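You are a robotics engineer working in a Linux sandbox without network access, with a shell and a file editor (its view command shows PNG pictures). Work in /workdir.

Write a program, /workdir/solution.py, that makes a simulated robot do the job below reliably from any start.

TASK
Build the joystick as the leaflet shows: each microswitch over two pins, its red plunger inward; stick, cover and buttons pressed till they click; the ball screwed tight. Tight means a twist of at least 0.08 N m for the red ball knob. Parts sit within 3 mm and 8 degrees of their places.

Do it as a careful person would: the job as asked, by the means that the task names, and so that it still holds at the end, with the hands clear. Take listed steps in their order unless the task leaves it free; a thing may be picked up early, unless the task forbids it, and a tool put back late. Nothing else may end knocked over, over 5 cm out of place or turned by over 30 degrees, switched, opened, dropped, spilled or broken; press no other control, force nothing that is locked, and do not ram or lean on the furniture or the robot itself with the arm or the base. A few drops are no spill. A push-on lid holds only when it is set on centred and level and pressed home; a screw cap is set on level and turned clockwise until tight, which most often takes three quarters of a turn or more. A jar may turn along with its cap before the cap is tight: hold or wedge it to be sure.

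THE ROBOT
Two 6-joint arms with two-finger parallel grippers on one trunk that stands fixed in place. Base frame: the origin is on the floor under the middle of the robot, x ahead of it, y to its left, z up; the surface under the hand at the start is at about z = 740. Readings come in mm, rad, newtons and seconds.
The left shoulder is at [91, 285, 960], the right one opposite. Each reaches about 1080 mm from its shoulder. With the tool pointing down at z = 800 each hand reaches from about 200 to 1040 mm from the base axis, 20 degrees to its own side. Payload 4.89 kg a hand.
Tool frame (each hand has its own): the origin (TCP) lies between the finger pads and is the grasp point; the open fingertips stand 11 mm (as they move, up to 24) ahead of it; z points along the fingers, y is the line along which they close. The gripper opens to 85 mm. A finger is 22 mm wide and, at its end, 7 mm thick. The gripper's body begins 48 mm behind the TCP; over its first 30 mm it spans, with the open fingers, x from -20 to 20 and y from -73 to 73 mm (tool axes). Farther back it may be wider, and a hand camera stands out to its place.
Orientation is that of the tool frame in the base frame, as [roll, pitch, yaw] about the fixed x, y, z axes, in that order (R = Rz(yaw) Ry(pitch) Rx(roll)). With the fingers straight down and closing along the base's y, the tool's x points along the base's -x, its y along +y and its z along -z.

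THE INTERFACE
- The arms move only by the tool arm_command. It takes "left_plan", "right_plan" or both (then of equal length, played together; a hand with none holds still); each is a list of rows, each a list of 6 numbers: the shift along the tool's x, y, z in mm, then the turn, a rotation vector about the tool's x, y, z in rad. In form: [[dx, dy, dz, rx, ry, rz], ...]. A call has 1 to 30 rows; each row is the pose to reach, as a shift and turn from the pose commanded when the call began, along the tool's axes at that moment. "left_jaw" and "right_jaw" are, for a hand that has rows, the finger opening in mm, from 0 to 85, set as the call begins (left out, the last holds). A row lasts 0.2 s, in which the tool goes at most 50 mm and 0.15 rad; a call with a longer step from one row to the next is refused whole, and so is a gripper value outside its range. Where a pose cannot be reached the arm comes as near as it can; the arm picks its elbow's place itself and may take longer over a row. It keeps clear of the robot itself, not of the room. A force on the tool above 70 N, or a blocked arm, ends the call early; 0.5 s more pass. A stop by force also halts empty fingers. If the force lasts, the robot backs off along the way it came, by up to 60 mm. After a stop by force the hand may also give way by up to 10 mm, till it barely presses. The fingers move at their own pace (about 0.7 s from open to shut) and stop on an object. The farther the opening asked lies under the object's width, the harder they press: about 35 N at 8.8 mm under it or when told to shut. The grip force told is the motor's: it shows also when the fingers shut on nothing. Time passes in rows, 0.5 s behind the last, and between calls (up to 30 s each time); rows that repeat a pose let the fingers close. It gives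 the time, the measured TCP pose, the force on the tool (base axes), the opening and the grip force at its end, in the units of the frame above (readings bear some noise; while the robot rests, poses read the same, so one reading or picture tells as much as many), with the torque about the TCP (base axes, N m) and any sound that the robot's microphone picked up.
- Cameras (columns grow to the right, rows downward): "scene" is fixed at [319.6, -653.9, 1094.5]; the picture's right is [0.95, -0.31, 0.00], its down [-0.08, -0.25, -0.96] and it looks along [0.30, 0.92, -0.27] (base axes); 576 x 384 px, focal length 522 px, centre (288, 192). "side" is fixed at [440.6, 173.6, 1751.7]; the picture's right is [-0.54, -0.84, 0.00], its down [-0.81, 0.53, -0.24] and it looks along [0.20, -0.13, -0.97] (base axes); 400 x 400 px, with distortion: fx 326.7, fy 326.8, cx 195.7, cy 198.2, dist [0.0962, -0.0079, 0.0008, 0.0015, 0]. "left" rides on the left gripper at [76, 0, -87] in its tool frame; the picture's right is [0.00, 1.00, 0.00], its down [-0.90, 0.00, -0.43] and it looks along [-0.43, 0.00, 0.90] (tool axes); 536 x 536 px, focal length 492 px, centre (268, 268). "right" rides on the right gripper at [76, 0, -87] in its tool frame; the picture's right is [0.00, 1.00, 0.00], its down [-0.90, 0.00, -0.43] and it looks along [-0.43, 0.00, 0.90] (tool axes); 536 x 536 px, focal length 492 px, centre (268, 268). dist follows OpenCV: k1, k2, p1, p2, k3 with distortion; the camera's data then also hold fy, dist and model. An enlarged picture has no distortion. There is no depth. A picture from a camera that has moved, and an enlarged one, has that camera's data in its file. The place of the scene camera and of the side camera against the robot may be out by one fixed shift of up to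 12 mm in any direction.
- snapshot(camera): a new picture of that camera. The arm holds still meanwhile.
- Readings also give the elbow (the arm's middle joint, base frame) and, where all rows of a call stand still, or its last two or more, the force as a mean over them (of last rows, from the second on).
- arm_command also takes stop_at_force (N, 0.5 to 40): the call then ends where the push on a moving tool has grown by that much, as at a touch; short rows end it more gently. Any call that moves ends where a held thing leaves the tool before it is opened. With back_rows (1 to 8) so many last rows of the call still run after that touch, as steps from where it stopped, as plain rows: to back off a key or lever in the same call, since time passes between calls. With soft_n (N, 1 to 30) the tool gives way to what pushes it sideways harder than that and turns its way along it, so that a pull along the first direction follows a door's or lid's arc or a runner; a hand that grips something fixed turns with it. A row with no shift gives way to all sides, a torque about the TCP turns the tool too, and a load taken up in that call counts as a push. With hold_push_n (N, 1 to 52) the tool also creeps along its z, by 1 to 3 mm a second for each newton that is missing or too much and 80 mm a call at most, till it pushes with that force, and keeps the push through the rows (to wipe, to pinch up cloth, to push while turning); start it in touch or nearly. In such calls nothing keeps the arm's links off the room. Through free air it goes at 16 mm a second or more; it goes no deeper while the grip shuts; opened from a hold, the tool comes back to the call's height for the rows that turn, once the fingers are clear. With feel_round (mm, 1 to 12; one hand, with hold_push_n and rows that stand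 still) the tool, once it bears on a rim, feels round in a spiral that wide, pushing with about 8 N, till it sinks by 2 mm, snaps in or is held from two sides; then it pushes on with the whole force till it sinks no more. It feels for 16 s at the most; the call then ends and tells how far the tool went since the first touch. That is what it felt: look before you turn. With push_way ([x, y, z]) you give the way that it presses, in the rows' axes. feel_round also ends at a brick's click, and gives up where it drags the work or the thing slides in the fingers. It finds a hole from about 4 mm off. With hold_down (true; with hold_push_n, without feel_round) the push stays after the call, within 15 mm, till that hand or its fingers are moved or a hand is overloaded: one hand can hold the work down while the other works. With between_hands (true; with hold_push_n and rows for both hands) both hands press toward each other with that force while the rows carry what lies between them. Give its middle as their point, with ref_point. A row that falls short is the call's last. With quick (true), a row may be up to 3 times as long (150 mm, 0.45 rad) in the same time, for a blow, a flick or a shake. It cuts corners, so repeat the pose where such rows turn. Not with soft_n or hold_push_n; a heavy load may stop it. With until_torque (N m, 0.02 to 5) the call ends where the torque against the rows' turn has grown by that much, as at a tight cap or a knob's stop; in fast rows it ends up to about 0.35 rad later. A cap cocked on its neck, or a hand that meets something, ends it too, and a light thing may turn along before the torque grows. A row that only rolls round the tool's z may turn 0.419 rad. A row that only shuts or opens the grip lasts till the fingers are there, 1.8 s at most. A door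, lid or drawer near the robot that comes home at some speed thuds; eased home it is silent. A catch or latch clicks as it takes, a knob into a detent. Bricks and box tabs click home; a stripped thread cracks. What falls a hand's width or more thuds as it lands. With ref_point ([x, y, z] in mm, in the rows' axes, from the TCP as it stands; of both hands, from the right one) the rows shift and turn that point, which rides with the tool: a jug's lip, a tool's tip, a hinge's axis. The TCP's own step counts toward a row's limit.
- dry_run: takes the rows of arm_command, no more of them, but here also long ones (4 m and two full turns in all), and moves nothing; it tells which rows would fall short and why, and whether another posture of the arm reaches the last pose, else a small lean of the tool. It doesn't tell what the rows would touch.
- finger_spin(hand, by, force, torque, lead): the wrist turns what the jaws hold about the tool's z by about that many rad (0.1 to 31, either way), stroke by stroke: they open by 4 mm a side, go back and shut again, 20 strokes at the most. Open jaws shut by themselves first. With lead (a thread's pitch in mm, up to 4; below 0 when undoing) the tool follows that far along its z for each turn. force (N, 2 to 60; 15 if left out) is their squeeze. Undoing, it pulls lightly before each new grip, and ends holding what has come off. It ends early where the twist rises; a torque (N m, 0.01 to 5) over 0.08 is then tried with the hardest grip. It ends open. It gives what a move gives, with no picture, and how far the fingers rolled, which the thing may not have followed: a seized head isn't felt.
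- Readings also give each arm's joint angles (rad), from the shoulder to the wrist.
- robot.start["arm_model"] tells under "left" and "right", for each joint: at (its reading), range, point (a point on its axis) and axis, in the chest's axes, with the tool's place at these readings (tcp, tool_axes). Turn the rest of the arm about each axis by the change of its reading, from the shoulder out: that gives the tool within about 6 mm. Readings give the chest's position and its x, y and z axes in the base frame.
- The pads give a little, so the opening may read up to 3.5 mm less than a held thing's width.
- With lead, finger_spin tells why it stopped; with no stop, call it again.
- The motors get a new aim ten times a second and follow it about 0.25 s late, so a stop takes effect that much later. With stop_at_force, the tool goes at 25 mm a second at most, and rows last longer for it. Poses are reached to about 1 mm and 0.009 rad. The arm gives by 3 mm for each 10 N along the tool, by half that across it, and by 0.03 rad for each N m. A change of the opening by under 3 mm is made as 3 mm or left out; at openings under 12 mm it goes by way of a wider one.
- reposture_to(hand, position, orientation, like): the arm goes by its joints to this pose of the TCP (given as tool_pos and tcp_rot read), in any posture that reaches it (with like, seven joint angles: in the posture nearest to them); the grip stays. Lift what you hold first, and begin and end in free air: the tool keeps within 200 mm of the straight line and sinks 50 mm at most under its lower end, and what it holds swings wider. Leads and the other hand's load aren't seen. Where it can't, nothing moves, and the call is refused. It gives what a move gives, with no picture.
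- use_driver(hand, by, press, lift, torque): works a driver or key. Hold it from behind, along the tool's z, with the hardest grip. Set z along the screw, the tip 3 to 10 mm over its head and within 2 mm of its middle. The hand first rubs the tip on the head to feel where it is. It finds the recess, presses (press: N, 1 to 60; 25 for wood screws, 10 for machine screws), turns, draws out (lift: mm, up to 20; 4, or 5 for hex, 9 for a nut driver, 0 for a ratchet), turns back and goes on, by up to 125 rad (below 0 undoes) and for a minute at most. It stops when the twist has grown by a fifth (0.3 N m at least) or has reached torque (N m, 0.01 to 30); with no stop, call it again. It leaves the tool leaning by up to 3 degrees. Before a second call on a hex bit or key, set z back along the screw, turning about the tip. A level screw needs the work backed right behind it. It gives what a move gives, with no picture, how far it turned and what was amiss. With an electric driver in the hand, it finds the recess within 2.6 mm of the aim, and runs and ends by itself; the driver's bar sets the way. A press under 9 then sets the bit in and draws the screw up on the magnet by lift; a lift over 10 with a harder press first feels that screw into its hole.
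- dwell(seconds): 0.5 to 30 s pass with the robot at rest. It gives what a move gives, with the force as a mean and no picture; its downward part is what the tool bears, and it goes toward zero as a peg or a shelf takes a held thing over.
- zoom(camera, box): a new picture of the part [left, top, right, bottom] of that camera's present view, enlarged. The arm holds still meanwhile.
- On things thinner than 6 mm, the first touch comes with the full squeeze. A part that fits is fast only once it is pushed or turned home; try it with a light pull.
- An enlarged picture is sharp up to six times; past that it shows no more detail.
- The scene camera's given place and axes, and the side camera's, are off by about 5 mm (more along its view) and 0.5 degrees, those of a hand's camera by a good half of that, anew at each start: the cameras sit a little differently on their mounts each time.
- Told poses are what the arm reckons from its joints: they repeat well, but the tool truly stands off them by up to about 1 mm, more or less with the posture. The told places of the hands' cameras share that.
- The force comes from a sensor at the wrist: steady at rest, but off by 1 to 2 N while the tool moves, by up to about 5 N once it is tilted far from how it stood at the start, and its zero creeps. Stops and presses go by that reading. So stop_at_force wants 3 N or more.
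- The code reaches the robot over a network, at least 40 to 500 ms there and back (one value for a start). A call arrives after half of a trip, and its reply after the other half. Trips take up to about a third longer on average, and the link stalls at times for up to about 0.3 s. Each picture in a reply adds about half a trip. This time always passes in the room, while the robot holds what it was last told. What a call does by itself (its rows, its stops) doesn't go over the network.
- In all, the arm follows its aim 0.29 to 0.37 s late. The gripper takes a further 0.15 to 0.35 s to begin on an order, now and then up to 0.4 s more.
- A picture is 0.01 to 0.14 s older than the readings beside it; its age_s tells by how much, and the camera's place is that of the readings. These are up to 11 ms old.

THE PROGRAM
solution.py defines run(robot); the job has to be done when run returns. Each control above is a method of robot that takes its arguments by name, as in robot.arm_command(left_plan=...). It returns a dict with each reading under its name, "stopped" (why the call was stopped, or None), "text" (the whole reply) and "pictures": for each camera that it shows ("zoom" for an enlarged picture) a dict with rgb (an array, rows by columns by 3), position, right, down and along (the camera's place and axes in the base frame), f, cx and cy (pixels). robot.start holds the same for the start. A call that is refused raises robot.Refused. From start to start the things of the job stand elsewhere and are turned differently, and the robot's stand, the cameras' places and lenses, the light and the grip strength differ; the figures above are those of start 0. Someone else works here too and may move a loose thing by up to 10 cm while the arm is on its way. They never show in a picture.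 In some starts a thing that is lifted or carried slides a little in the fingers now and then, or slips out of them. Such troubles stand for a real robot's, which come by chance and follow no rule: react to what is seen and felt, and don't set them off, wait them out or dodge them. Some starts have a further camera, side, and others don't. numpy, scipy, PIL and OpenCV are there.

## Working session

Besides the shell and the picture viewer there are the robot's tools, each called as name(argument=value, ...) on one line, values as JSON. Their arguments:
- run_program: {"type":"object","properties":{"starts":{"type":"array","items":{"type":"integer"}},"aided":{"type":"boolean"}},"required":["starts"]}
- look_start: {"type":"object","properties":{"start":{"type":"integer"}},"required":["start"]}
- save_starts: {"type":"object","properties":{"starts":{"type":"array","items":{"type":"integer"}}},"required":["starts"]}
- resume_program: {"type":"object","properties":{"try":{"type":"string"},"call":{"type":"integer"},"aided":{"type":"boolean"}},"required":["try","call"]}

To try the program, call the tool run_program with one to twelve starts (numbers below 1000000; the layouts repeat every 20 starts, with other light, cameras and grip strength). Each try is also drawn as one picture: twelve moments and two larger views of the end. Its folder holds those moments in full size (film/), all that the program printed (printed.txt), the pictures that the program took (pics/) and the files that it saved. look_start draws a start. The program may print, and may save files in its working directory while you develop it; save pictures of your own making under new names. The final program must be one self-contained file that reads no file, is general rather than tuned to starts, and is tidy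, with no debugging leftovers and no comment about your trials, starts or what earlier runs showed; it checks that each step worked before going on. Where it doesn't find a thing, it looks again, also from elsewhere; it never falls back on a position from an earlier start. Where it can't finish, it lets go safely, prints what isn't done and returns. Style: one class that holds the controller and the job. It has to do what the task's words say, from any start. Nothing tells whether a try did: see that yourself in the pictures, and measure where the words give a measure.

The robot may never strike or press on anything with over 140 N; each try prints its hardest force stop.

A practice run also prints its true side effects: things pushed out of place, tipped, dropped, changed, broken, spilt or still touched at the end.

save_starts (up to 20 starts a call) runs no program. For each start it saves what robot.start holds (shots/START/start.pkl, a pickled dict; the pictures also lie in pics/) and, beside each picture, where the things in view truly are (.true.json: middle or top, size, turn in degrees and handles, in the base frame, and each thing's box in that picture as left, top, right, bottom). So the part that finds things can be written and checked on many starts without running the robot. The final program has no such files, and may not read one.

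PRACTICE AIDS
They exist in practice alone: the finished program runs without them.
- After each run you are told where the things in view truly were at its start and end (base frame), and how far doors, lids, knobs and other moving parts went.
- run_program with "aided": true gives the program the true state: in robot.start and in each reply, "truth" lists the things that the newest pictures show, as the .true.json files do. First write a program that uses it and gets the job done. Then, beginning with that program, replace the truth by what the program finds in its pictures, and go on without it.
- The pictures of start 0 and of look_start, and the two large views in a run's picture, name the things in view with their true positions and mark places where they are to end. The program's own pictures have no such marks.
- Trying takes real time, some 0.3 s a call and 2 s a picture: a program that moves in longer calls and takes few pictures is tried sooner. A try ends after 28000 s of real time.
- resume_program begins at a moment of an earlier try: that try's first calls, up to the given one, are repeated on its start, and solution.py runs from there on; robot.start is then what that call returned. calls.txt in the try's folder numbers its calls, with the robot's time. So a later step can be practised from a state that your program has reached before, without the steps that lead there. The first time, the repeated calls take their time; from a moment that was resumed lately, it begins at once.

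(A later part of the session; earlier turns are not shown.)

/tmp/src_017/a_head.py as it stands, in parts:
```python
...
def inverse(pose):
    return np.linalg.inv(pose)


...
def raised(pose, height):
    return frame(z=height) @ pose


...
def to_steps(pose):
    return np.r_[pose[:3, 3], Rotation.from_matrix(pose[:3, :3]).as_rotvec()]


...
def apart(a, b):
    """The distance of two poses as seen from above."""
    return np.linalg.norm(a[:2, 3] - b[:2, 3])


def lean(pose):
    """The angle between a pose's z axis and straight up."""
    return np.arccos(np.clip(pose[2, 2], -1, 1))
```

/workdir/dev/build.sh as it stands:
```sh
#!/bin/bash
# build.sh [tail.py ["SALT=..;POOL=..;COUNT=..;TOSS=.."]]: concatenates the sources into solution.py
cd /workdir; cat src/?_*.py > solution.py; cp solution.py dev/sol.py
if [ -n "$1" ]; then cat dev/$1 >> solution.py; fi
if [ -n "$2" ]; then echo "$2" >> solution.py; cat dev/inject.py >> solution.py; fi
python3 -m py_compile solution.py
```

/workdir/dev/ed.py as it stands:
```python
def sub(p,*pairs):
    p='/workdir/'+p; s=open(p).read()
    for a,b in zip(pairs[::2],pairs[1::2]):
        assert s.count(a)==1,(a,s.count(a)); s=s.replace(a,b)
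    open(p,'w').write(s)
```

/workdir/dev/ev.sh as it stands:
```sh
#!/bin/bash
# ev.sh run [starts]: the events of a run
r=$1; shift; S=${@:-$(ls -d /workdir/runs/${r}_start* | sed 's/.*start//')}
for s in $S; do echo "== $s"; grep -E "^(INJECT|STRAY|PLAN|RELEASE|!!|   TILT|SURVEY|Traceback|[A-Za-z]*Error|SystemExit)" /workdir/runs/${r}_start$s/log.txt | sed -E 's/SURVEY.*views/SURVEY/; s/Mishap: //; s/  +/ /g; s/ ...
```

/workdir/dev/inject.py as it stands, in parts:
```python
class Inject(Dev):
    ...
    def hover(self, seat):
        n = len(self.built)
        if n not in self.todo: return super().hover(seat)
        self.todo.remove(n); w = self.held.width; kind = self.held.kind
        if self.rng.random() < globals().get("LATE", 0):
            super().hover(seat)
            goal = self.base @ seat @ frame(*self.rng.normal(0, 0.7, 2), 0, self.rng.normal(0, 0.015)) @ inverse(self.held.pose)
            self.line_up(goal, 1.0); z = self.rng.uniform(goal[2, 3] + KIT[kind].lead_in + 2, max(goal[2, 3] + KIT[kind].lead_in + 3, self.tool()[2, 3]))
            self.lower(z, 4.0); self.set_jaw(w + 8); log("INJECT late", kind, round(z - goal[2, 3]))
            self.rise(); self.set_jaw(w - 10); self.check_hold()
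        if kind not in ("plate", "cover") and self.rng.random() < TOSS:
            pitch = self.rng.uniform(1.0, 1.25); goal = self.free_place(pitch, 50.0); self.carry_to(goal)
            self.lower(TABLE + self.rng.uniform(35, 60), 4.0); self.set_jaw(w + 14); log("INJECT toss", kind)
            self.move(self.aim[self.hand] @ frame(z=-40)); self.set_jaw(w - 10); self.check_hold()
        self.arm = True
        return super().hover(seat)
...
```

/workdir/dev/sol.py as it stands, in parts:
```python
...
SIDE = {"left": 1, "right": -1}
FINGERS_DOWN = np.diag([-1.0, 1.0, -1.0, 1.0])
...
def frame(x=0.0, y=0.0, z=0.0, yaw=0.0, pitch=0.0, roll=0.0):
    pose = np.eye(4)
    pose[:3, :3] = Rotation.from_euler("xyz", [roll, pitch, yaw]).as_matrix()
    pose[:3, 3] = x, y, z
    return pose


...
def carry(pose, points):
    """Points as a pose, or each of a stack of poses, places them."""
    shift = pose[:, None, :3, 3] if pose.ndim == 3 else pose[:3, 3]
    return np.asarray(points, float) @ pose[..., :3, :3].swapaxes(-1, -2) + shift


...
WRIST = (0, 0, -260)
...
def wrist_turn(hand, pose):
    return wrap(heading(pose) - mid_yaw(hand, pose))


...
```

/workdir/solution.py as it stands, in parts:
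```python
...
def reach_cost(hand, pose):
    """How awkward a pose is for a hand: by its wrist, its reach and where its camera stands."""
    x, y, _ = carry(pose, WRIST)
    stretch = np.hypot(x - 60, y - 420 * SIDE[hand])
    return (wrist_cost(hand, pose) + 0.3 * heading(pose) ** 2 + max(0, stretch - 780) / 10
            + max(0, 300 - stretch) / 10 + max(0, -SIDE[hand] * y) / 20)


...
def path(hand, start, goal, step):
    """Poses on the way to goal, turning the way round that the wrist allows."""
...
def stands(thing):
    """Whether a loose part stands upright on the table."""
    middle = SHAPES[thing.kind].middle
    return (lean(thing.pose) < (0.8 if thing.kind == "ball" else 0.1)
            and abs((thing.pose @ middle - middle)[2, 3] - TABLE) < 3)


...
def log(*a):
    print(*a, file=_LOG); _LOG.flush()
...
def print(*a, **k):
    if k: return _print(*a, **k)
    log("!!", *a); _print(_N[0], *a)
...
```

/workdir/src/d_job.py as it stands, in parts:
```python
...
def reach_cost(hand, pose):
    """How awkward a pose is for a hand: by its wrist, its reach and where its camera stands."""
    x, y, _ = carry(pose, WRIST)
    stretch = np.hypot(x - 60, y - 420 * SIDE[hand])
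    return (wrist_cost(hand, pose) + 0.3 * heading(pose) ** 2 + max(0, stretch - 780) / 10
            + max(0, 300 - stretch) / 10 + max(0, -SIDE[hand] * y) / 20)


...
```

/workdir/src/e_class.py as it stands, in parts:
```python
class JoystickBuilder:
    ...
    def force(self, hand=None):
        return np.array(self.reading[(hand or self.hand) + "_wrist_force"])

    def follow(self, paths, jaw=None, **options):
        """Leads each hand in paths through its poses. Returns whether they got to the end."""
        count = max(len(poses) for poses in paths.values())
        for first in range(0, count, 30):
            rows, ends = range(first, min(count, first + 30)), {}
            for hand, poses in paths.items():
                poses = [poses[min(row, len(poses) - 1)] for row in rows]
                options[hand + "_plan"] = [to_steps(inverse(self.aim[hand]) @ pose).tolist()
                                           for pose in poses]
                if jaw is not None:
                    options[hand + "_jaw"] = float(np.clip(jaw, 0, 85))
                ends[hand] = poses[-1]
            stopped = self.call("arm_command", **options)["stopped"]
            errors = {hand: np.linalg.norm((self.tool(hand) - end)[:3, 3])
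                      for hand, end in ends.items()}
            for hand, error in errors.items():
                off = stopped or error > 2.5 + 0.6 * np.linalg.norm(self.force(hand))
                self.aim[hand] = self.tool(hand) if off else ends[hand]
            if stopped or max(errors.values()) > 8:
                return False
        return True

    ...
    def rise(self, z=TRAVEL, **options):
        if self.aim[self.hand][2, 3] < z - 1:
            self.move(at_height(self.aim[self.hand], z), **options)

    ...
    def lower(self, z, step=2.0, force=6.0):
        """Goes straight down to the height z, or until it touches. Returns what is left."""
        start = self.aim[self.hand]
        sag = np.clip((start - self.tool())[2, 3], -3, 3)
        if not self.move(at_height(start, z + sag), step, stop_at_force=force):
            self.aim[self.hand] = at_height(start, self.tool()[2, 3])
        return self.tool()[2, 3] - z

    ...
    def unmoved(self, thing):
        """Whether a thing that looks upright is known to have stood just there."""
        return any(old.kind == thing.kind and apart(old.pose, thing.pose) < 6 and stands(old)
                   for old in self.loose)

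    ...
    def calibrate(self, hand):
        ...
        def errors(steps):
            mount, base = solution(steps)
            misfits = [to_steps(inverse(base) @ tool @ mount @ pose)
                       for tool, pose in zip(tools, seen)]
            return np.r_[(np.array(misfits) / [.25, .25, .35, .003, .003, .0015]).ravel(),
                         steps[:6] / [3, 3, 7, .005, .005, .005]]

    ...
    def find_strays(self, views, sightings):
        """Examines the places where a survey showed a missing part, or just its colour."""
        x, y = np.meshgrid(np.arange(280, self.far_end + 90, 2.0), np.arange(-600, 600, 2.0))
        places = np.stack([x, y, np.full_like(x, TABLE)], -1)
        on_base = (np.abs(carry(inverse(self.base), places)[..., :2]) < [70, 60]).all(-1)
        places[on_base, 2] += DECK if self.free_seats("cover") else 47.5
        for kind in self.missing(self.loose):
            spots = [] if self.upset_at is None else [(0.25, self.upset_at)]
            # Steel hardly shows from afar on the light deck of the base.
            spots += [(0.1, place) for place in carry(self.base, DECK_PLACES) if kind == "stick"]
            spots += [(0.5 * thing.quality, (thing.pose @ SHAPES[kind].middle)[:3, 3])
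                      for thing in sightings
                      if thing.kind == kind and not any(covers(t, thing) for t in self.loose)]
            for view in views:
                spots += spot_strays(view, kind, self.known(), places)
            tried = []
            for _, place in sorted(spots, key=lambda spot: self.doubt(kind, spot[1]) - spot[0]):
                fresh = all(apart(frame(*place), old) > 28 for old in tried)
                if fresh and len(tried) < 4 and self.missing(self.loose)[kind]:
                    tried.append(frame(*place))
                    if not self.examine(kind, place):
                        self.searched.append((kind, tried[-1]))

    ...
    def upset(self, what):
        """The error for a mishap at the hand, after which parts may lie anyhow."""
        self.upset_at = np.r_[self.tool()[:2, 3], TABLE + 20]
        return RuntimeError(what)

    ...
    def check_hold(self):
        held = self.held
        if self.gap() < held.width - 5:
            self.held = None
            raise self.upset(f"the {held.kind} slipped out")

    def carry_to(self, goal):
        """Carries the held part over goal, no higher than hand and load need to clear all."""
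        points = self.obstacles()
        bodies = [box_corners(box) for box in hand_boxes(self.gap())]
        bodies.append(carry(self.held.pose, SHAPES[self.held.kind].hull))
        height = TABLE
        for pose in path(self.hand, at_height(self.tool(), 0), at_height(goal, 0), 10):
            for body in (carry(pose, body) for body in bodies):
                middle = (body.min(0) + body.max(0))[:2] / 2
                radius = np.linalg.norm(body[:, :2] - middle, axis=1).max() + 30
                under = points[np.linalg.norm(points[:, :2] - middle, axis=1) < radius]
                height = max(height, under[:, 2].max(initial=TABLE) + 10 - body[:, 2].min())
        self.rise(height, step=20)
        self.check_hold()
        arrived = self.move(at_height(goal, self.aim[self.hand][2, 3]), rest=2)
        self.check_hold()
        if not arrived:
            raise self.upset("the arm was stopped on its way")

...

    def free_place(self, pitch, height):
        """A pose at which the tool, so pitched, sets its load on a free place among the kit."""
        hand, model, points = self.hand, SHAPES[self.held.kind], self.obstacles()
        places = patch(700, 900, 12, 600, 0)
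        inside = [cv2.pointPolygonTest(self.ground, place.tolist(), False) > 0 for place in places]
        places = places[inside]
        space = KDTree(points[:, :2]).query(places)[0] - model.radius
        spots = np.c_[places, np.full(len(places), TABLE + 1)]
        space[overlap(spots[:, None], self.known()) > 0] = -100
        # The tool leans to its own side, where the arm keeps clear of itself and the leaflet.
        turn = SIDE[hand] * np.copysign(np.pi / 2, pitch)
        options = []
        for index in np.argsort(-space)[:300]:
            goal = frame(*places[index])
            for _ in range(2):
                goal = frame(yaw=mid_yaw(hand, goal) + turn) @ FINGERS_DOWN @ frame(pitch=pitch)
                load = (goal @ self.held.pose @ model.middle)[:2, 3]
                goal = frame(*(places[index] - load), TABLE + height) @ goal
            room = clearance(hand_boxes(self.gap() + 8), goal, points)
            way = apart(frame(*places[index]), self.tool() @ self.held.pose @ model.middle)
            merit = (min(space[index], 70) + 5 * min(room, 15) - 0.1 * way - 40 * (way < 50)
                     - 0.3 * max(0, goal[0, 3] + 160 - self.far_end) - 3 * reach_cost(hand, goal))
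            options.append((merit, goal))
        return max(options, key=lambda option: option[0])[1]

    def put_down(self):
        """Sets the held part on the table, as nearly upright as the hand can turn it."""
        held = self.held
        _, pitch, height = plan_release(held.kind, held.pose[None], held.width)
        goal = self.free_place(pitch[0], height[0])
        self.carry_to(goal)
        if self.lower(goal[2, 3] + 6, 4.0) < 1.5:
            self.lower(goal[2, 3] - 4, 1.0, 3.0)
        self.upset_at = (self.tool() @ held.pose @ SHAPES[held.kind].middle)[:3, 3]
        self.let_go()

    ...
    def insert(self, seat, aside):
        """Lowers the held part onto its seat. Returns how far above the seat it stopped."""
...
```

View /tmp/m.png

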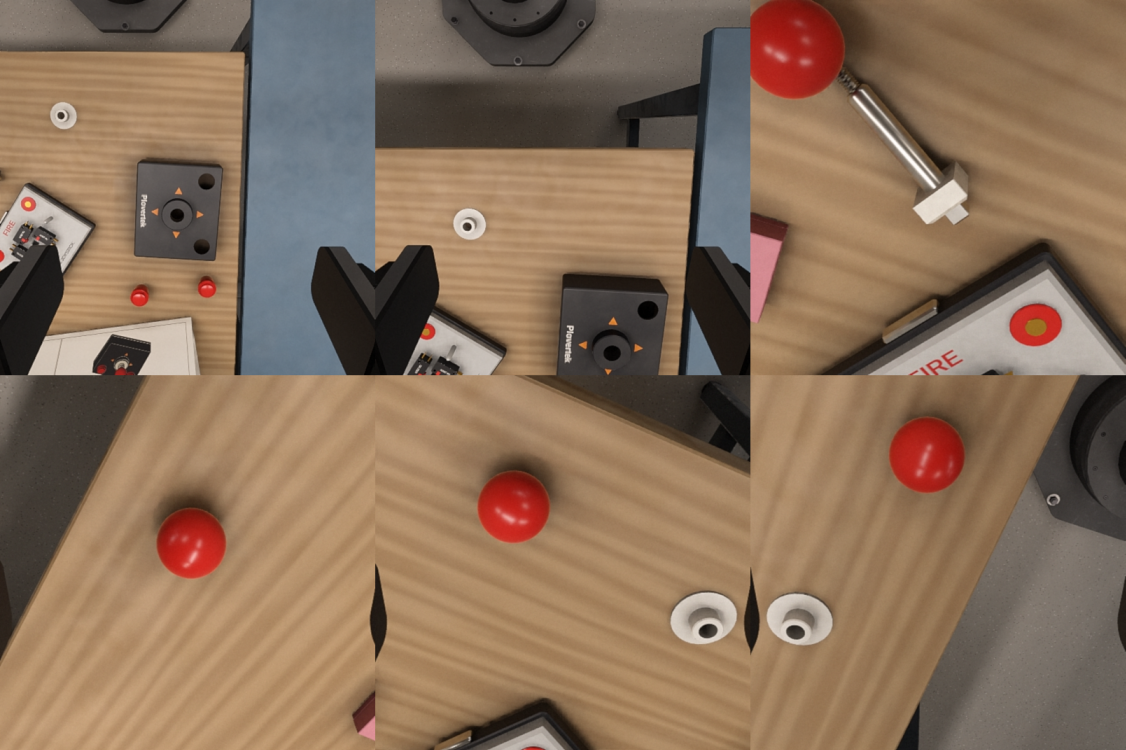

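```bash
cd /workdir; cat > /tmp/e.py <<'E'
import sys; sys.path.insert(0,'/workdir/dev')
from ed import sub
sub('src/a_head.py','''def lean(pose):
''','''def misfit(a, b):
    """How much two poses differ, with a degree counting about as much as a mm."""
    return np.linalg.norm(to_steps(inverse(a) @ b) * [1, 1, 1, 60, 60, 60])


def lean(pose):
''')
sub('src/e_class.py',
'''            errors = {hand: np.linalg.norm((self.tool(hand) - end)[:3, 3])
                      for hand, end in ends.items()}
            for hand, error in errors.items():
                off = stopped or error > 2.5 + 0.6 * np.linalg.norm(self.force(hand))
                self.aim[hand] = self.tool(hand) if off else ends[hand]
            if stopped or max(errors.values()) > 8:
''','''            errors = {hand: misfit(self.tool(hand), end) for hand, end in ends.items()}
            for hand, error in errors.items():
                off = stopped or error > 4 + 0.6 * np.linalg.norm(self.force(hand))
                self.aim[hand] = self.tool(hand) if off else ends[hand]
            if stopped or max(errors.values()) > 8:
''',
'''            misfits = [to_steps(inverse(base) @ tool @ mount @ pose)
                       for tool, pose in zip(tools, seen)]
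            return np.r_[(np.array(misfits) /''','''            offsets = [to_steps(inverse(base) @ tool @ mount @ pose)
                       for tool, pose in zip(tools, seen)]
            return np.r_[(np.array(offsets) /''',
'''apart(old.pose, thing.pose) < 6 and stands(old)''','''apart(old.pose, thing.pose) < 10 and stands(old)''',
'''[(0.5 * thing.quality, (thing.pose''','''[(thing.quality - 0.3, (thing.pose''',
'''        """Carries the held part over goal, no higher than hand and load need to clear all."""
''','''        """Carries the held part over goal, just high enough. Returns whether it got there."""
''',
'''        self.check_hold()
        if not arrived:
            raise self.upset("the arm was stopped on its way")
''','''        self.check_hold()
        return arrived
''',
'''        self.carry_to(goal)
        close = view''','''        if not self.carry_to(goal):
            raise self.upset("the arm was stopped on its way")
        close = view''',
'''    def free_place(self, pitch, height):
        """A pose at which the tool, so pitched, sets its load on a free place among the kit."""
''','''    def free_places(self, pitch, height):
        """A few poses at which the tool, so pitched, sets its load on a free place; best first."""
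''',
'''                     - 0.3 * max(0, goal[0, 3] + 160 - self.far_end) - 3 * reach_cost(hand, goal))
            options.append((merit, goal))
        return max(options, key=lambda option: option[0])[1]
''','''                     + 0.5 * min(70, places[index, 0] - self.ground[..., 0].min())
                     - 0.3 * max(0, goal[0, 3] + 160 - self.far_end) - 3 * reach_cost(hand, goal))
            options.append((merit, goal))
        goals = []
        for _, goal in sorted(options, key=lambda option: -option[0]):
            if all(apart(goal, better) > 70 for better in goals):
                goals.append(goal)
        return goals[:4]
''',
'''        goal = self.free_place(pitch[0], height[0])
        self.carry_to(goal)
        if self.lower(goal[2, 3] + 6, 4.0) < 1.5:
            self.lower(goal[2, 3] - 4, 1.0, 3.0)
''','''        for goal in self.free_places(pitch[0], height[0]):
            if self.carry_to(goal):
                self.lower(goal[2, 3] + 6, 4.0)
                if misfit(self.tool(), raised(goal, 6)) < 6:
                    break
            self.rise(self.tool()[2, 3] + 30, step=10)
        self.check_hold()
        self.lower(goal[2, 3] - 4, 1.0, 3.0)
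''')
sub('dev/inject.py','self.free_place(pitch, 50.0)','self.free_places(pitch, 50.0)[0]')
E
python3 /tmp/e.py; dev/build.sh; awk 'length>100' solution.py
cat > /tmp/z.py <<'E'
import glob,re,numpy as np
r=[]
for f in sorted(glob.glob('/workdir/runs/02*/log.txt')):
    for l in open(f):
        m=re.search(r' arm (\d+) (.*)pos (\[.*?\]).*err (\[.*?\]) F (\[.*?\])',l)
        if m and 'stopped' not in l and 'hold_push' not in l and 'left_jaw\': 85.0, ' not in l:
            e=np.linalg.norm(eval(m.group(4))); F=np.linalg.norm(eval(m.group(5))); r.append((e,F))
r=np.array(r); print(len(r),np.percentile(r[:,0],[50,90,99,99.9,100]).round(1), (r[:,0]>2.5+.6*r[:,1]).mean(), (r[:,0]>4).mean())
E
python3 /tmp/z.py
```

```text
7675 [ 0.8  1.9  2.8 36.  85.4] 0.00742671009771987 0.0031270358306188925
```

```bash
cd /workdir/dev; cat > /tmp/z.py <<'E'
import glob,re,numpy as np,sys
sys.path.insert(0,'/workdir/dev')
from sol import *
for f in sorted(glob.glob('/workdir/runs/02*/log.txt')+glob.glob('/workdir/runs/018*/log.txt')):
    L=open(f).read().split('\n')
    for i,l in enumerate(L):
        if l.startswith('RELEASE') and int(l.split('tool')[1].split()[0])>=40:
            m=re.search(r't\d+ (\w) arm .*pos (\[.*?\]) y(\S+) tilt(\d+)',L[i-1])
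            if not m: continue
            h={'l':'left','r':'right'}[m.group(1)]; p=eval(m.group(2)); y=np.radians(float(m.group(3))); t=np.radians(float(m.group(4)))
            P=frame(*p,y)@FINGERS_DOWN@frame(pitch=t); w=carry(P,WRIST)
            print(f.split('/')[3],l.split()[1],h,np.round(p),m.group(3),m.group(4),'wrist',w.round(),'stretch',round(np.hypot(w[0]-60,w[1]-420*SIDE[h])),'turn',round(wrist_turn(h,P),2))
E
python3 /tmp/z.py | awk '{print}' | sort -t'h' -k1,1 | cut -c1-150
```

```text
018_start20 ball right [551. -80. 766.] -91 64 wrist [ 547. -313.  880.] stretch 499 turn -1.53
018_start37 button left [610. 150. 768.] 99 68 wrist [572. 388. 866.] stretch 513 turn 1.53
018_start38 switch left [ 465. -140.  775.] 65 60 wrist [560.  64. 905.] stretch 614 turn 1.53
018_start38 switch right [ 427. -134.  761.] -98 70 wrist [ 393. -376.  850.] stretch 336 turn -1.43
018_start39 button right [ 558. -271.  769.] -114 64 wrist [ 463. -484.  883.] stretch 408 turn -1.5
020_start11 ball left [683. 196. 767.] 99 50 wrist [652. 392. 935.] stretch 593 turn 1.55
020_start11 button left [670. 139. 768.] 98 72 wrist [636. 384. 848.] stretch 577 turn 1.54
020_start2 ball right [ 454. -150.  768.] -96 50 wrist [ 433. -348.  935.] stretch 380 turn -1.51
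020_start25 button left [669. 237. 768.] 108 72 wrist [593. 472. 849.] stretch 535 turn 1.54
020_start37 button left [585. 162. 769.] 100 64 wrist [544. 393. 883.] stretch 485 turn 1.52
020_start37 button left [609. 126. 762.] 97 70 wrist [580. 368. 850.] stretch 522 turn 1.53
020_start4 ball right [ 526. -185.  769.] -98 44 wrist [ 501. -363.  956.] stretch 444 turn -1.53
020_start4 button left [471. 260. 776.] 118 68 wrist [358. 473. 873.] stretch 302 turn 1.43
020_start4 button left [517. 235. 769.] 111 70 wrist [429. 463. 858.] stretch 372 turn 1.45
020_start4 stick left [399. -41. 782.] 73 60 wrist [465. 174. 912.] stretch 473 turn 1.53
020_start7 switch left [482. 235. 761.] 114 70 wrist [383. 458. 850.] stretch 325 turn 1.45
021_start40 stick right [ 743. -111.  761.] -95 70 wrist [ 722. -354.  850.] stretch 665 turn -1.55
021_start40 switch left [555. -74. 767.] 74 60 wrist [617. 143. 897.] stretch 623 turn 1.54
021_start40 switch right [554.  -7. 764.] -84 70 wrist [ 580. -250.  853.] stretch 547 turn -1.53
021_start43 washer right [ 488. -124.  765.] -97 72 wrist [ 458. -369.  845.] stretch 401 turn -1.48
021_start45 button left [494.   6. 769.] 82 64 wrist [526. 237. 883.] stretch 501 turn 1.53
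021_start45 switch left [ 538. -130.  777.] 71 72 wrist [619. 104. 857.] stretch 642 turn 1.54
021_start50 ball right [ 488. -171.  771.] -97 44 wrist [ 466. -350.  958.] stretch 412 turn -1.53
022_start44 stick right [ 392. -125.  792.] -97 70 wrist [ 362. -368.  881.] stretch 307 turn -1.41
022_start46 stick right [ 501. -148.  781.] -97 56 wrist [ 475. -362.  927.] stretch 419 turn -1.51
022_start47 stick left [471. 240. 762.] 115 70 wrist [368. 461. 851.] stretch 310 turn 1.43
022_start48 stick right [ 429. -123.  761.] -97 70 wrist [ 399. -365.  850.] stretch 343 turn -1.45
023_start51 stick right [564. -80. 798.] -90 60 wrist [ 564. -305.  928.] stretch 517 turn -1.53
024_start42 stick right [ 449. -194.  762.] -108 70 wrist [ 373. -426.  851.] stretch 313 turn -1.43
024_start44 stick left [399. 206. 803.] 112 44 wrist [331. 373. 990.] stretch 275 turn 1.62
024_start44 stick left [399. 206. 814.] 111 45 wrist [334. 377. 998.] stretch 277 turn 1.59
024_start44 stick left [399. 206. 815.] 112 45 wrist [330. 376. 999.] stretch 274 turn 1.61
024_start49 stick right [ 414. -158.  761.] -103 70 wrist [ 359. -396.  850.] stretch 300 turn -1.41
024_start57 stick right [ 481. -101.  785.] -90 50 wrist [ 481. -300.  952.] stretch 438 turn -1.54
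024_start58 button left [495. 317. 769.] 124 64 wrist [365. 511. 883.] stretch 318 turn 1.44
024_start58 button left [539. 303. 763.] 120 70 wrist [417. 515. 852.] stretch 369 turn 1.46
024_start59 stick right [ 466. -110.  790.] -95 70 wrist [ 445. -353.  879.] stretch 390 turn -1.48
```

```bash
cd /workdir; cat > /tmp/e.py <<'E'
import sys; sys.path.insert(0,'/workdir/dev')
from ed import sub
sub('src/d_job.py','''max(0, 300 - stretch) / 10''','''max(0, 305 - stretch) / 2''')
E
python3 /tmp/e.py; dev/build.sh; awk 'length>100' solution.py; cd dev; (OMP_NUM_THREADS=1 timeout 550 python3 mock.py 2>&1 | tr '\n' ';') & (OMP_NUM_THREADS=1 DROP=1 NEAR=4 timeout 550 python3 mock.py 0 1 2 3 4 2>&1 | grep -v "take\|slipped" | tr '\n' ';') & (OMP_NUM_THREADS=1 DROP=1 timeout 550 python3 mock.py 5 6 7 8 9 2>&1 | grep -v "take\|slipped" | tr '\n' ';'); wait; cd ..; dev/build.sh tail.py "SALT=5;POOL=range(11);COUNT=3;TOSS=0.15;LATE=0.2"
```

```text
0 11 219 4.2;   drag switch [  4. -20.   0.];1 11 228 5.4;2 11 217 3.9;3 11 217 3.7;4 11 219 3.4;5 11 218 3.9;6 11 219 4.0;7 11 219 3.4;8 11 218 3.5;9 11 217 3.8;10 11 219 4.0;11 11 218 3.8;12 11 217 4.2;13 11 217 3.3;14 11 217 3.5;15 11 219 4.0;16 11 219 4.0;   drag switch [ 3. 20.  0.];17 11 230 4.8;18 11 218 3.4;19 11 219 4.1;5 11 467 30.3;6 11 475 35.0;7 11 452 24.9;8 11 385 13.9;   drag washer [ -6. -70.   0.];9 11 468 17.9;0 11 494 41.4;   drag switch [  4. -20.   0.];   drag switch [-51. -21.   0.];   drag plate [22. 21.  0.];1 11 709 42.7;2 11 403 13.2;3 11 628 38.2;4 11 639 32.5;
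```

run_program(starts=[60,61,62,63,64,65], aided=true)

```text
start 60: the program ran to its end; ended at 1126 s after 426 calls; force stops 0; side effects: none; picture: runs/025_start60/film.png
truly, at the start (base frame, mm): joystick base middle [644.0, 113.0, 761.0], turned -102.0 degrees; microswitch middle [784.0, -30.0, 745.0], turned 39.0 degrees; microswitch middle [518.0, 142.0, 745.0], turned 70.0 degrees; microswitch middle [552.0, -108.0, 745.0], turned 148.0 degrees; microswitch middle [553.0, -3.0, 745.0], turned -86.0 degrees; yellow gate plate middle [759.0, 64.0, 744.0], turned -90.0 degrees; white dust washer middle [494.0, -2.0, 746.0], turned 9.0 degrees; steel stick middle [774.0, -141.0, 778.0], turned -81.0 degrees; joystick cover middle [586.0, 326.0, 764.0], turned 26.0 degrees; red fire button middle [762.0, 315.0, 755.0], turned -139.0 degrees; red fire button middle [754.0, 374.0, 755.0], turned -63.0 degrees; red ball knob middle [642.0, -126.0, 758.0], turned -26.0 degrees; black memory pack middle [625.0, -245.0, 753.0], turned -4.0 degrees; pink stick holder middle [663.0, -14.0, 747.0], turned -90.0 degrees; white mailer left inner wall middle [595.0, -341.0, 741.0], turned to 0.0 degrees (shut 90.0, open 0.0); brass thumb nut middle [600.0, 713.0, 746.0], turned 90.0 degrees
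truly, at the end (base frame, mm): joystick base middle [644.0, 113.0, 761.0], turned -102.0 degrees; microswitch middle [659.0, 100.0, 766.0], turned 78.0 degrees; microswitch middle [628.0, 96.0, 766.0], turned -11.0 degrees; microswitch middle [624.0, 127.0, 766.0], turned -102.0 degrees; microswitch middle [655.0, 131.0, 766.0], turned 168.0 degrees; yellow gate plate middle [642.0, 113.0, 775.0], turned -103.0 degrees; white dust washer middle [642.0, 113.0, 806.0], turned 12.0 degrees; steel stick middle [642.0, 113.0, 791.0], turned -106.0 degrees; joystick cover middle [642.0, 113.0, 776.0], turned -102.0 degrees; red fire button middle [668.0, 58.0, 785.0], turned -150.0 degrees; red fire button middle [689.0, 152.0, 785.0], turned -50.0 degrees; red ball knob middle [642.0, 113.0, 837.0], turned -12.0 degrees; pink stick holder middle [663.0, -14.0, 747.0], turned -90.0 degrees; joystick leaflet middle [966.0, 152.0, 873.0], turned -76.0 degrees; brass thumb nut middle [600.0, 713.0, 746.0], turned 90.0 degrees; brass thumb nut middle [662.0, 713.0, 746.0], turned 90.0 degrees
truly, parts that move: white mailer left inner wall turns from 90 (shut) to 0 (open) degrees: 0 at the start, 0 to 0 on the way, 0 at the end; white mailer left wall top turns from 90 (shut) to 0 (open) degrees: 0 at the start, 0 to 0 on the way, 0 at the end; white mailer left front ear turns from 90 (shut) to 0 (open) degrees: -0 at the start, -0 to -0 on the way, -0 at the end; white mailer left outer wall turns from 90 (shut) to 0 (open) degrees: -0 at the start, -0 to -0 on the way, -0 at the end; white mailer left back ear turns from 90 (shut) to 0 (open) degrees: 0 at the start, 0 to 0 on the way, 0 at the end; white mailer left lid wing turns from 90 (shut) to 0 (open) degrees: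 0 at the start, 0 to 0 on the way, 0 at the end; white mailer front wall turns from 90 (shut) to 0 (open) degrees: 0 at the start, 0 to 0 on the way, 0 at the end; white mailer right front ear turns from 90 (shut) to 0 (open) degrees: -0 at the start, -0 to -0 on the way, -0 at the end
103 Mishap: the switch slipped out.
223 Mishap: the button slipped out.
333 Mishap: the washer slipped out.
361 Mishap: the washer is not where it was.
426 built 11 calls 426 t 1125.6 wall 997 MB 521

start 61: the program ran to its end; ended at 999 s after 429 calls; force stops 0; side effects: none; picture: runs/025_start61/film.png
truly, at the start (base frame, mm): joystick base middle [543.0, -41.0, 761.0], turned -86.0 degrees; microswitch middle [628.0, -345.0, 745.0], turned -137.0 degrees; microswitch middle [512.0, -261.0, 745.0], turned 162.0 degrees; microswitch middle [416.0, -145.0, 745.0], turned -162.0 degrees; microswitch middle [362.0, -197.0, 745.0], turned 31.0 degrees; yellow gate plate middle [679.0, -235.0, 744.0], turned 78.0 degrees; white dust washer middle [656.0, 19.0, 746.0], turned 90.0 degrees; steel stick middle [493.0, -217.0, 778.0], turned 19.0 degrees; joystick cover middle [437.0, 141.0, 764.0], turned 93.0 degrees; red fire button middle [572.0, 163.0, 755.0], turned -68.0 degrees; red fire button middle [648.0, 131.0, 755.0], turned -163.0 degrees; red ball knob middle [388.0, -77.0, 758.0], turned -26.0 degrees; black memory pack middle [525.0, -395.0, 753.0], turned -4.0 degrees; pink stick holder middle [563.0, -164.0, 747.0], turned -90.0 degrees; white mailer left inner wall middle [495.0, -491.0, 741.0], turned to 0.0 degrees (shut 90.0, open 0.0); white mailer left wall top middle [495.0, -520.0, 741.0], turned to 0.0 degrees (shut 90.0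, open 0.0)
truly, at the end (base frame, mm): joystick base middle [543.0, -41.0, 761.0], turned -86.0 degrees; microswitch middle [521.0, -34.0, 766.0], turned -86.0 degrees; microswitch middle [562.0, -49.0, 766.0], turned 94.0 degrees; microswitch middle [549.0, -21.0, 766.0], turned -176.0 degrees; microswitch middle [534.0, -62.0, 766.0], turned 3.0 degrees; yellow gate plate middle [541.0, -41.0, 775.0], turned 94.0 degrees; white dust washer middle [541.0, -42.0, 806.0], turned 80.0 degrees; steel stick middle [541.0, -41.0, 791.0], turned -179.0 degrees; joystick cover middle [541.0, -41.0, 776.0], turned -86.0 degrees; red fire button middle [583.0, -86.0, 785.0], turned -43.0 degrees; red fire button middle [575.0, 9.0, 785.0], turned -173.0 degrees; red ball knob middle [541.0, -41.0, 837.0], turned -40.0 degrees; pink stick holder middle [563.0, -163.0, 747.0], turned -90.0 degrees; joystick leaflet middle [855.0, -39.0, 873.0], turned -96.0 degrees; black memory pack middle [525.0, -395.0, 753.0], turned -4.0 degrees
truly, parts that move: white mailer left inner wall turns from 90 (shut) to 0 (open) degrees: 0 at the start, 0 to 0 on the way, 0 at the end; white mailer left wall top turns from 90 (shut) to 0 (open) degrees: 0 at the start, 0 to 0 on the way, 0 at the end; white mailer left front ear turns from 90 (shut) to 0 (open) degrees: -0 at the start, -0 to -0 on the way, -0 at the end; white mailer left outer wall turns from 90 (shut) to 0 (open) degrees: -0 at the start, -0 to -0 on the way, -0 at the end; white mailer left back ear turns from 90 (shut) to 0 (open) degrees: 0 at the start, 0 to 0 on the way, 0 at the end; white mailer left lid wing turns from 90 (shut) to 0 (open) degrees: 0 at the start, 0 to 0 on the way, 0 at the end
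129 Mishap: the stick slipped out.
209 Mishap: the plate slipped out.
318 Mishap: the button slipped out.
429 built 11 calls 429 t 999.3 wall 929 MB 531

start 62: the program ran to its end; ended at 1348 s after 533 calls; force stops 0; side effects: none; picture: runs/025_start62/film.png
truly, at the start (base frame, mm): joystick base middle [538.0, 21.0, 761.0], turned -171.0 degrees; microswitch middle [562.0, -211.0, 745.0], turned 179.0 degrees; microswitch middle [403.0, -270.0, 745.0], turned -34.0 degrees; microswitch middle [699.0, -2.0, 745.0], turned 58.0 degrees; microswitch middle [636.0, -306.0, 745.0], turned 37.0 degrees; yellow gate plate middle [691.0, -175.0, 744.0], turned 86.0 degrees; white dust washer middle [584.0, 157.0, 746.0], turned 137.0 degrees; steel stick middle [480.0, -229.0, 778.0], turned -27.0 degrees; joystick cover middle [476.0, 179.0, 764.0], turned -89.0 degrees; red fire button middle [695.0, 172.0, 755.0], turned 16.0 degrees; red fire button middle [771.0, 239.0, 755.0], turned 33.0 degrees; red ball knob middle [660.0, -75.0, 758.0], turned -45.0 degrees; pink stick holder middle [613.0, -164.0, 747.0], turned -90.0 degrees; black memory pack middle [575.0, -395.0, 753.0], turned -4.0 degrees; brass thumb nut middle [550.0, 563.0, 746.0], turned 90.0 degrees; brass thumb nut middle [612.0, 563.0, 746.0], turned 90.0 degrees
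truly, at the end (base frame, mm): joystick base middle [538.0, 21.0, 761.0], turned -172.0 degrees; microswitch middle [544.0, 44.0, 766.0], turned -172.0 degrees; microswitch middle [559.0, 16.0, 766.0], turned 98.0 degrees; microswitch middle [516.0, 29.0, 766.0], turned -82.0 degrees; microswitch middle [531.0, 2.0, 766.0], turned 8.0 degrees; yellow gate plate middle [537.0, 23.0, 775.0], turned 8.0 degrees; white dust washer middle [538.0, 23.0, 806.0], turned 121.0 degrees; steel stick middle [538.0, 23.0, 791.0], turned -86.0 degrees; joystick cover middle [538.0, 23.0, 776.0], turned -172.0 degrees; red fire button middle [591.0, -8.0, 785.0], turned 8.0 degrees; red fire button middle [496.0, -22.0, 785.0], turned -4.0 degrees; red ball knob middle [538.0, 23.0, 837.0], turned -26.0 degrees; brass thumb nut middle [550.0, 563.0, 746.0], turned 90.0 degrees; pink stick holder middle [613.0, -164.0, 747.0], turned -90.0 degrees; brass thumb nut middle [612.0, 563.0, 746.0], turned 90.0 degrees; holding bar middle [640.0, 627.0, 758.0], turned -90.0 degrees
truly, parts that move: white mailer left inner wall turns from 90 (shut) to 0 (open) degrees: 0 at the start, 0 to 0 on the way, 0 at the end; white mailer left wall top turns from 90 (shut) to 0 (open) degrees: 0 at the start, 0 to 0 on the way, 0 at the end; white mailer left lid wing turns from 90 (shut) to 0 (open) degrees: 0 at the start, 0 to 0 on the way, 0 at the end; white mailer left outer wall turns from 90 (shut) to 0 (open) degrees: -0 at the start, -0 to -0 on the way, -0 at the end
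97 Mishap: the switch slipped out.
168 Mishap: the stick slipped out.
200 Mishap: the stick slipped out.
229 Mishap: the stick slipped out.
325 Mishap: the cover slipped out.
461 Mishap: the washer slipped out.
533 built 11 calls 533 t 1348.1 wall 1220 MB 505

start 63: the program ran to its end; ended at 1102 s after 422 calls; force stops 0; side effects: none; picture: runs/025_start63/film.png
truly, at the start (base frame, mm): joystick base middle [570.0, 94.0, 761.0], turned -88.0 degrees; microswitch middle [739.0, -83.0, 745.0], turned 110.0 degrees; microswitch middle [451.0, -158.0, 745.0], turned -91.0 degrees; microswitch middle [470.0, -103.0, 745.0], turned 25.0 degrees; microswitch middle [447.0, 87.0, 745.0], turned 49.0 degrees; yellow gate plate middle [744.0, 133.0, 744.0], turned 85.0 degrees; white dust washer middle [709.0, -152.0, 746.0], turned -140.0 degrees; steel stick middle [655.0, 210.0, 778.0], turned -156.0 degrees; joystick cover middle [491.0, 290.0, 764.0], turned -7.0 degrees; red fire button middle [654.0, 260.0, 755.0], turned 113.0 degrees; red fire button middle [662.0, 318.0, 755.0], turned -70.0 degrees; red ball knob middle [599.0, -193.0, 758.0], turned 3.0 degrees; black memory pack middle [575.0, -295.0, 753.0], turned -4.0 degrees; pink stick holder middle [613.0, -64.0, 747.0], turned -90.0 degrees; white mailer left inner wall middle [545.0, -391.0, 741.0], turned to 0.0 degrees (shut 90.0, open 0.0); joystick leaflet middle [906.0, -38.0, 873.0], turned -97.0 degrees
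truly, at the end (base frame, mm): joystick base middle [568.0, 93.0, 761.0], turned -89.0 degrees; microswitch middle [546.0, 103.0, 766.0], turned -89.0 degrees; microswitch middle [575.0, 113.0, 766.0], turned -179.0 degrees; microswitch middle [557.0, 73.0, 766.0], turned 1.0 degrees; microswitch middle [587.0, 84.0, 766.0], turned 91.0 degrees; yellow gate plate middle [566.0, 93.0, 775.0], turned 91.0 degrees; white dust washer middle [567.0, 93.0, 806.0], turned -125.0 degrees; steel stick middle [566.0, 93.0, 791.0], turned 177.0 degrees; joystick cover middle [566.0, 93.0, 776.0], turned -89.0 degrees; red fire button middle [603.0, 142.0, 785.0], turned 99.0 degrees; red fire button middle [605.0, 46.0, 785.0], turned 143.0 degrees; red ball knob middle [566.0, 93.0, 837.0], turned 29.0 degrees; pink stick holder middle [613.0, -64.0, 747.0], turned -90.0 degrees; brass thumb nut middle [550.0, 663.0, 746.0], turned 90.0 degrees; brass thumb nut middle [612.0, 663.0, 746.0], turned 90.0 degrees; joystick leaflet middle [906.0, -38.0, 873.0], turned -97.0 degrees
truly, parts that move: white mailer left inner wall turns from 90 (shut) to 0 (open) degrees: 0 at the start, 0 to 0 on the way, 0 at the end; white mailer left front ear turns from 90 (shut) to 0 (open) degrees: -0 at the start, -0 to -0 on the way, -0 at the end; white mailer left outer wall turns from 90 (shut) to 0 (open) degrees: -0 at the start, -0 to -0 on the way, -0 at the end; white mailer left wall top turns from 90 (shut) to 0 (open) degrees: 0 at the start, 0 to 0 on the way, 0 at the end; white mailer left lid wing turns from 90 (shut) to 0 (open) degrees: 0 at the start, 0 to 0 on the way, 0 at the end; white mailer left back ear turns from 90 (shut) to 0 (open) degrees: 0 at the start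, 0 to 0 on the way, 0 at the end
49 Mishap: the switch slipped out.
143 Mishap: the switch slipped out.
267 Mishap: the button slipped out.
422 built 11 calls 422 t 1102.2 wall 976 MB 502

start 64: the program ran to its end; ended at 845 s after 351 calls; force stops 0; side effects: none; picture: runs/025_start64/film.png
truly, at the start (base frame, mm): joystick base middle [504.0, 52.0, 761.0], turned 96.0 degrees; microswitch middle [522.0, -133.0, 745.0], turned -121.0 degrees; microswitch middle [392.0, -105.0, 745.0], turned 83.0 degrees; microswitch middle [383.0, -212.0, 745.0], turned -76.0 degrees; microswitch middle [402.0, 206.0, 745.0], turned 5.0 degrees; yellow gate plate middle [655.0, 127.0, 744.0], turned -73.0 degrees; white dust washer middle [460.0, -181.0, 746.0], turned 120.0 degrees; steel stick middle [401.0, 11.0, 778.0], turned 105.0 degrees; joystick cover middle [539.0, 289.0, 764.0], turned 79.0 degrees; red fire button middle [585.0, -132.0, 755.0], turned -111.0 degrees; red fire button middle [552.0, 172.0, 755.0], turned 61.0 degrees; red ball knob middle [478.0, -62.0, 758.0], turned 161.0 degrees; black memory pack middle [525.0, -295.0, 753.0], turned -4.0 degrees; white mailer left inner wall middle [495.0, -391.0, 741.0], turned to 0.0 degrees (shut 90.0, open 0.0); white mailer left wall top middle [495.0, -420.0, 741.0], turned to 0.0 degrees (shut 90.0, open 0.0); white mailer left outer wall middle [495.0, -450.0, 741.0], turned to -0.0 degrees (shut 90.0, open 0.0)
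truly, at the end (base frame, mm): joystick base middle [504.0, 51.0, 761.0], turned 96.0 degrees; microswitch middle [526.0, 44.0, 766.0], turned 96.0 degrees; microswitch middle [498.0, 31.0, 766.0], turned 4.0 degrees; microswitch middle [513.0, 72.0, 766.0], turned -176.0 degrees; microswitch middle [485.0, 59.0, 766.0], turned -86.0 degrees; yellow gate plate middle [584.0, 90.0, 744.0], turned -84.0 degrees; white dust washer middle [460.0, -181.0, 746.0], turned 120.0 degrees; steel stick middle [506.0, 51.0, 791.0], turned 96.0 degrees; joystick cover middle [539.0, 289.0, 764.0], turned 79.0 degrees; red fire button middle [585.0, -132.0, 755.0], turned -111.0 degrees; red fire button middle [513.0, 177.0, 755.0], turned 61.0 degrees; red ball knob middle [478.0, -62.0, 758.0], turned 161.0 degrees; pink stick holder middle [563.0, -64.0, 747.0], turned -90.0 degrees; black memory pack middle [525.0, -295.0, 753.0], turned -4.0 degrees; white mailer left inner wall middle [495.0, -391.0, 741.0], turned to 0.0 degrees (shut 90.0, open 0.0); white mailer left wall top middle [495.0, -420.0, 741.0], turned to 0.0 degrees (shut 90.0, open 0.0)
truly, parts that move: white mailer left inner wall turns from 90 (shut) to 0 (open) degrees: 0 at the start, 0 to 0 on the way, 0 at the end; white mailer left wall top turns from 90 (shut) to 0 (open) degrees: 0 at the start, 0 to 0 on the way, 0 at the end; white mailer left outer wall turns from 90 (shut) to 0 (open) degrees: -0 at the start, -0 to -0 on the way, -0 at the end; white mailer left front ear turns from 90 (shut) to 0 (open) degrees: -0 at the start, -0 to -0 on the way, -0 at the end; white mailer front wall turns from 90 (shut) to 0 (open) degrees: 0 at the start, 0 to 0 on the way, 0 at the end; white mailer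 left lid wing turns from 90 (shut) to 0 (open) degrees: 0 at the start, 0 to 0 on the way, 0 at the end; white mailer left back ear turns from 90 (shut) to 0 (open) degrees: 0 at the start, 0 to 0 on the way, 0 at the end
27 Mishap: the switch slipped out.
131 Mishap: the switch slipped out.
183 Mishap: the fingers missed the switch.
257 Mishap: the plate slipped out.
321 Mishap: there is no room to grip the plate.
327 Mishap: there is no room to grip the plate.
333 Mishap: there is no room to grip the plate.
339 Mishap: there is no room to grip the plate.
345 Mishap: there is no room to grip the plate.
351 Mishap: there is no room to grip the plate.
351 Not built in: plate, cover, button, button, washer, ball
351 built 5 calls 351 t 842.0 wall 762 MB 509

start 65: the program ran to its end; ended at 929 s after 377 calls; force stops 0; side effects: none; picture: runs/025_start65/film.png
truly, at the start (base frame, mm): joystick base middle [653.0, 65.0, 761.0], turned -85.0 degrees; microswitch middle [513.0, -239.0, 745.0], turned 136.0 degrees; microswitch middle [792.0, -57.0, 745.0], turned -63.0 degrees; microswitch middle [557.0, -135.0, 745.0], turned -18.0 degrees; microswitch middle [660.0, -131.0, 745.0], turned -54.0 degrees; yellow gate plate middle [780.0, 221.0, 744.0], turned -95.0 degrees; white dust washer middle [605.0, -212.0, 746.0], turned 130.0 degrees; steel stick middle [515.0, -6.0, 778.0], turned -24.0 degrees; joystick cover middle [602.0, 248.0, 764.0], turned 108.0 degrees; red fire button middle [484.0, 79.0, 755.0], turned 32.0 degrees; red fire button middle [768.0, 113.0, 755.0], turned -63.0 degrees; red ball knob middle [780.0, 16.0, 758.0], turned -138.0 degrees; black memory pack middle [625.0, -295.0, 753.0], turned -4.0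 degrees; white mailer left inner wall middle [595.0, -391.0, 741.0], turned to 0.0 degrees (shut 90.0, open 0.0); white mailer left wall top middle [595.0, -420.0, 741.0], turned to 0.0 degrees (shut 90.0, open 0.0); white mailer left back ear middle [677.0, -455.0, 741.0], turned to 0.0 degrees (shut 90.0, open 0.0)
truly, at the end (base frame, mm): joystick base middle [653.0, 66.0, 761.0], turned -85.0 degrees; microswitch middle [659.0, 87.0, 766.0], turned -175.0 degrees; microswitch middle [631.0, 74.0, 766.0], turned -85.0 degrees; microswitch middle [644.0, 46.0, 766.0], turned 4.0 degrees; microswitch middle [672.0, 59.0, 766.0], turned 95.0 degrees; yellow gate plate middle [651.0, 66.0, 775.0], turned 94.0 degrees; white dust washer middle [652.0, 65.0, 806.0], turned 164.0 degrees; steel stick middle [651.0, 66.0, 791.0], turned 1.0 degrees; joystick cover middle [651.0, 66.0, 776.0], turned -85.0 degrees; red fire button middle [685.0, 117.0, 785.0], turned 36.0 degrees; red fire button middle [693.0, 22.0, 785.0], turned -47.0 degrees; red ball knob middle [651.0, 66.0, 837.0], turned -151.0 degrees; pink stick holder middle [663.0, -64.0, 747.0], turned -90.0 degrees; white mailer left front ear middle [513.0, -455.0, 741.0], turned to -0.0 degrees (shut 90.0, open 0.0); white mailer front wall middle [512.0, -570.0, 741.0], turned to 0.0 degrees (shut 90.0, open 0.0); white mailer left outer wall middle [595.0, -450.0, 741.0], turned to -0.0 degrees (shut 90.0, open 0.0)
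truly, parts that move: white mailer left inner wall turns from 90 (shut) to 0 (open) degrees: 0 at the start, 0 to 0 on the way, 0 at the end; white mailer left wall top turns from 90 (shut) to 0 (open) degrees: 0 at the start, 0 to 0 on the way, 0 at the end; white mailer left back ear turns from 90 (shut) to 0 (open) degrees: 0 at the start, 0 to 0 on the way, 0 at the end; white mailer left front ear turns from 90 (shut) to 0 (open) degrees: -0 at the start, -0 to -0 on the way, -0 at the end; white mailer front wall turns from 90 (shut) to 0 (open) degrees: 0 at the start, 0 to 0 on the way, 0 at the end; white mailer left outer wall turns from 90 (shut) to 0 (open) degrees: -0 at the start, -0 to -0 on the way, -0 at the end; white mailer left lid wing turns from 90 (shut) to 0 (open) degrees: 0 at the start, 0 to 0 on the way, 0 at the end
76 Mishap: the switch slipped out.
202 Mishap: the button slipped out.
320 Mishap: the washer slipped out.
377 built 11 calls 377 t 928.8 wall 857 MB 466
```

```bash
cd /workdir; N=70 dev/ev.sh 025 64 | uniq | grep -v "^SURVEY" | cut -c1-130 | head -60; grep -n -B7 "missed the switch" runs/025_start64/log.txt | cut -c1-260; cd dev; n=$(grep "^STRAY.*plate" ../runs/025_start64/log.txt | tail -1 | cut -d' ' -f2); OMP_NUM_THREADS=1 NOEV=1 python3 st.py 025 64 $n
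```

```text
== 64
INJECT slip switch 2 7
!! the switch slipped out.
STRAY 46 switch [504 -46 745] 6s -> [504.5 -45.4 745.7] lean 4 sup 0.93
PLAN drag switch (array([508., -44., 775]), array([ 24., -82., -0])) 0s
STRAY 115 switch [ 528 -127 745] 5s -> [ 527.8 -127.3 744.7] lean 3 sup 0.98
INJECT slip switch 11 13
!! the switch slipped out.
STRAY 150 switch [526 40 760] 4s -> [530.5 5.2 766.9] lean 3 sup 0.86
STRAY 156 switch [531 5 767] 5s -> [531 4.9 766.8] lean 5 sup 0.85
PLAN switch lean 5 (left, 16, 12, tilt 5)
RELEASE switch lean 0 tool 0 [458 188 770]
STRAY 173 switch [455 174 747] 5s -> [455.4 173.6 746.2] lean 6 sup 0.87
PLAN switch lean 6 (left, 35, 12, tilt 5)
!! the fingers missed the switch.
STRAY 202 switch [456 177 745] 6s -> [456.9 176.7 745.7] lean 1 sup 0.94
INJECT slip plate 4 5
!! the plate slipped out.
 TILT yellow gate plate [584.0, 90.0, 750.0] 18
STRAY 276 plate [505 52 760] 30s -> [581.9 89.5 753.8] lean 18 sup 0.82
STRAY 282 plate [582 90 754] 4s -> [583.9 89.9 750.6] lean 18 sup 0.95
PLAN plate lean 18 None
PLAN drag plate (array([584., 90., 785]), array([30., 2., 0])) 0s
STRAY 293 plate [584 90 751] 4s -> [584.7 90.1 745 ] lean 0 sup 0.93
PLAN plate lean 0 None
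PLAN drag button (array([553., 171., 793]), array([-19., 5., 0])) 0s
STRAY 306 button [534 176 758] 5s -> [533 176.6 755.2] lean 1 sup 0.89
PLAN plate lean 0 None
PLAN drag button (array([533., 177., 794]), array([-20., 1., 0])) 1s
STRAY 317 button [513 178 758] 7s -> [513 176.9 755 ] lean 0 sup 0.90
PLAN plate lean 0 None
!! there is no room to grip the plate.
PLAN plate lean 0 None
!! there is no room to grip the plate.
PLAN plate lean 0 None
!! there is no room to grip the plate.
PLAN plate lean 0 None
!! there is no room to grip the plate.
PLAN plate lean 0 None
!! there is no room to grip the plate.
PLAN plate lean 0 None
!! there is no room to grip the plate.
!! Not built in: plate, cover, button, button, washer, ball
!! built 5 calls 351 t 842.0 wall 762 MB 509
188-PLAN switch lean 6 ('left', 35, 12, 'tilt 5')
189-178 t417 l arm 14 {'left_jaw': 47.0} pos [456.7, 166.2, 870.1] y-13 tilt5 err [-0.4, -0.2, 0.1] F [-0.6, -0.5, 0.2] Tz -0.02 gap 47.1  
190-179 t419 l arm 6  pos [456.5, 173.0, 792.0] y-13 tilt5 err [-0.0, -0.0, -0.3] F [-0.3, -0.6, -0.1] Tz 0.0 gap 47.1  
191-180 t422 l arm 9 {'stop_at_force': 6.0} pos [455.8, 175.1, 767.5] y-13 tilt5 err [-0.5, -0.0, -0.2] F [-1.1, -0.5, 0.3] Tz -0.01 gap 47.1  
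192-181 t424 l arm 1 {'left_jaw': 25.0} pos [456.4, 174.2, 769.6] y-13 tilt5 err [0.1, -0.9, 1.9] F [-2.4, -1.1, 5.3] Tz 0.0 gap 28.5  
193-182 t426 l arm 1 {'left_jaw': 47.1} pos [456.4, 174.3, 769.7] y-13 tilt5 err [0.1, -0.8, 2.0] F [-0.3, -0.7, -0.1] Tz -0.01 gap 47.5  
194-183 t428 l arm 3  pos [456.8, 172.6, 791.8] y-13 tilt5 err [0.3, -0.4, -0.5] F [-0.4, -0.2, -0.6] Tz -0.03 gap 47.5  
195:!! Mishap: the fingers missed the switch.
293 plate [584.  90. 751.] [584.7  90.1 745. ] 0 0.93
```

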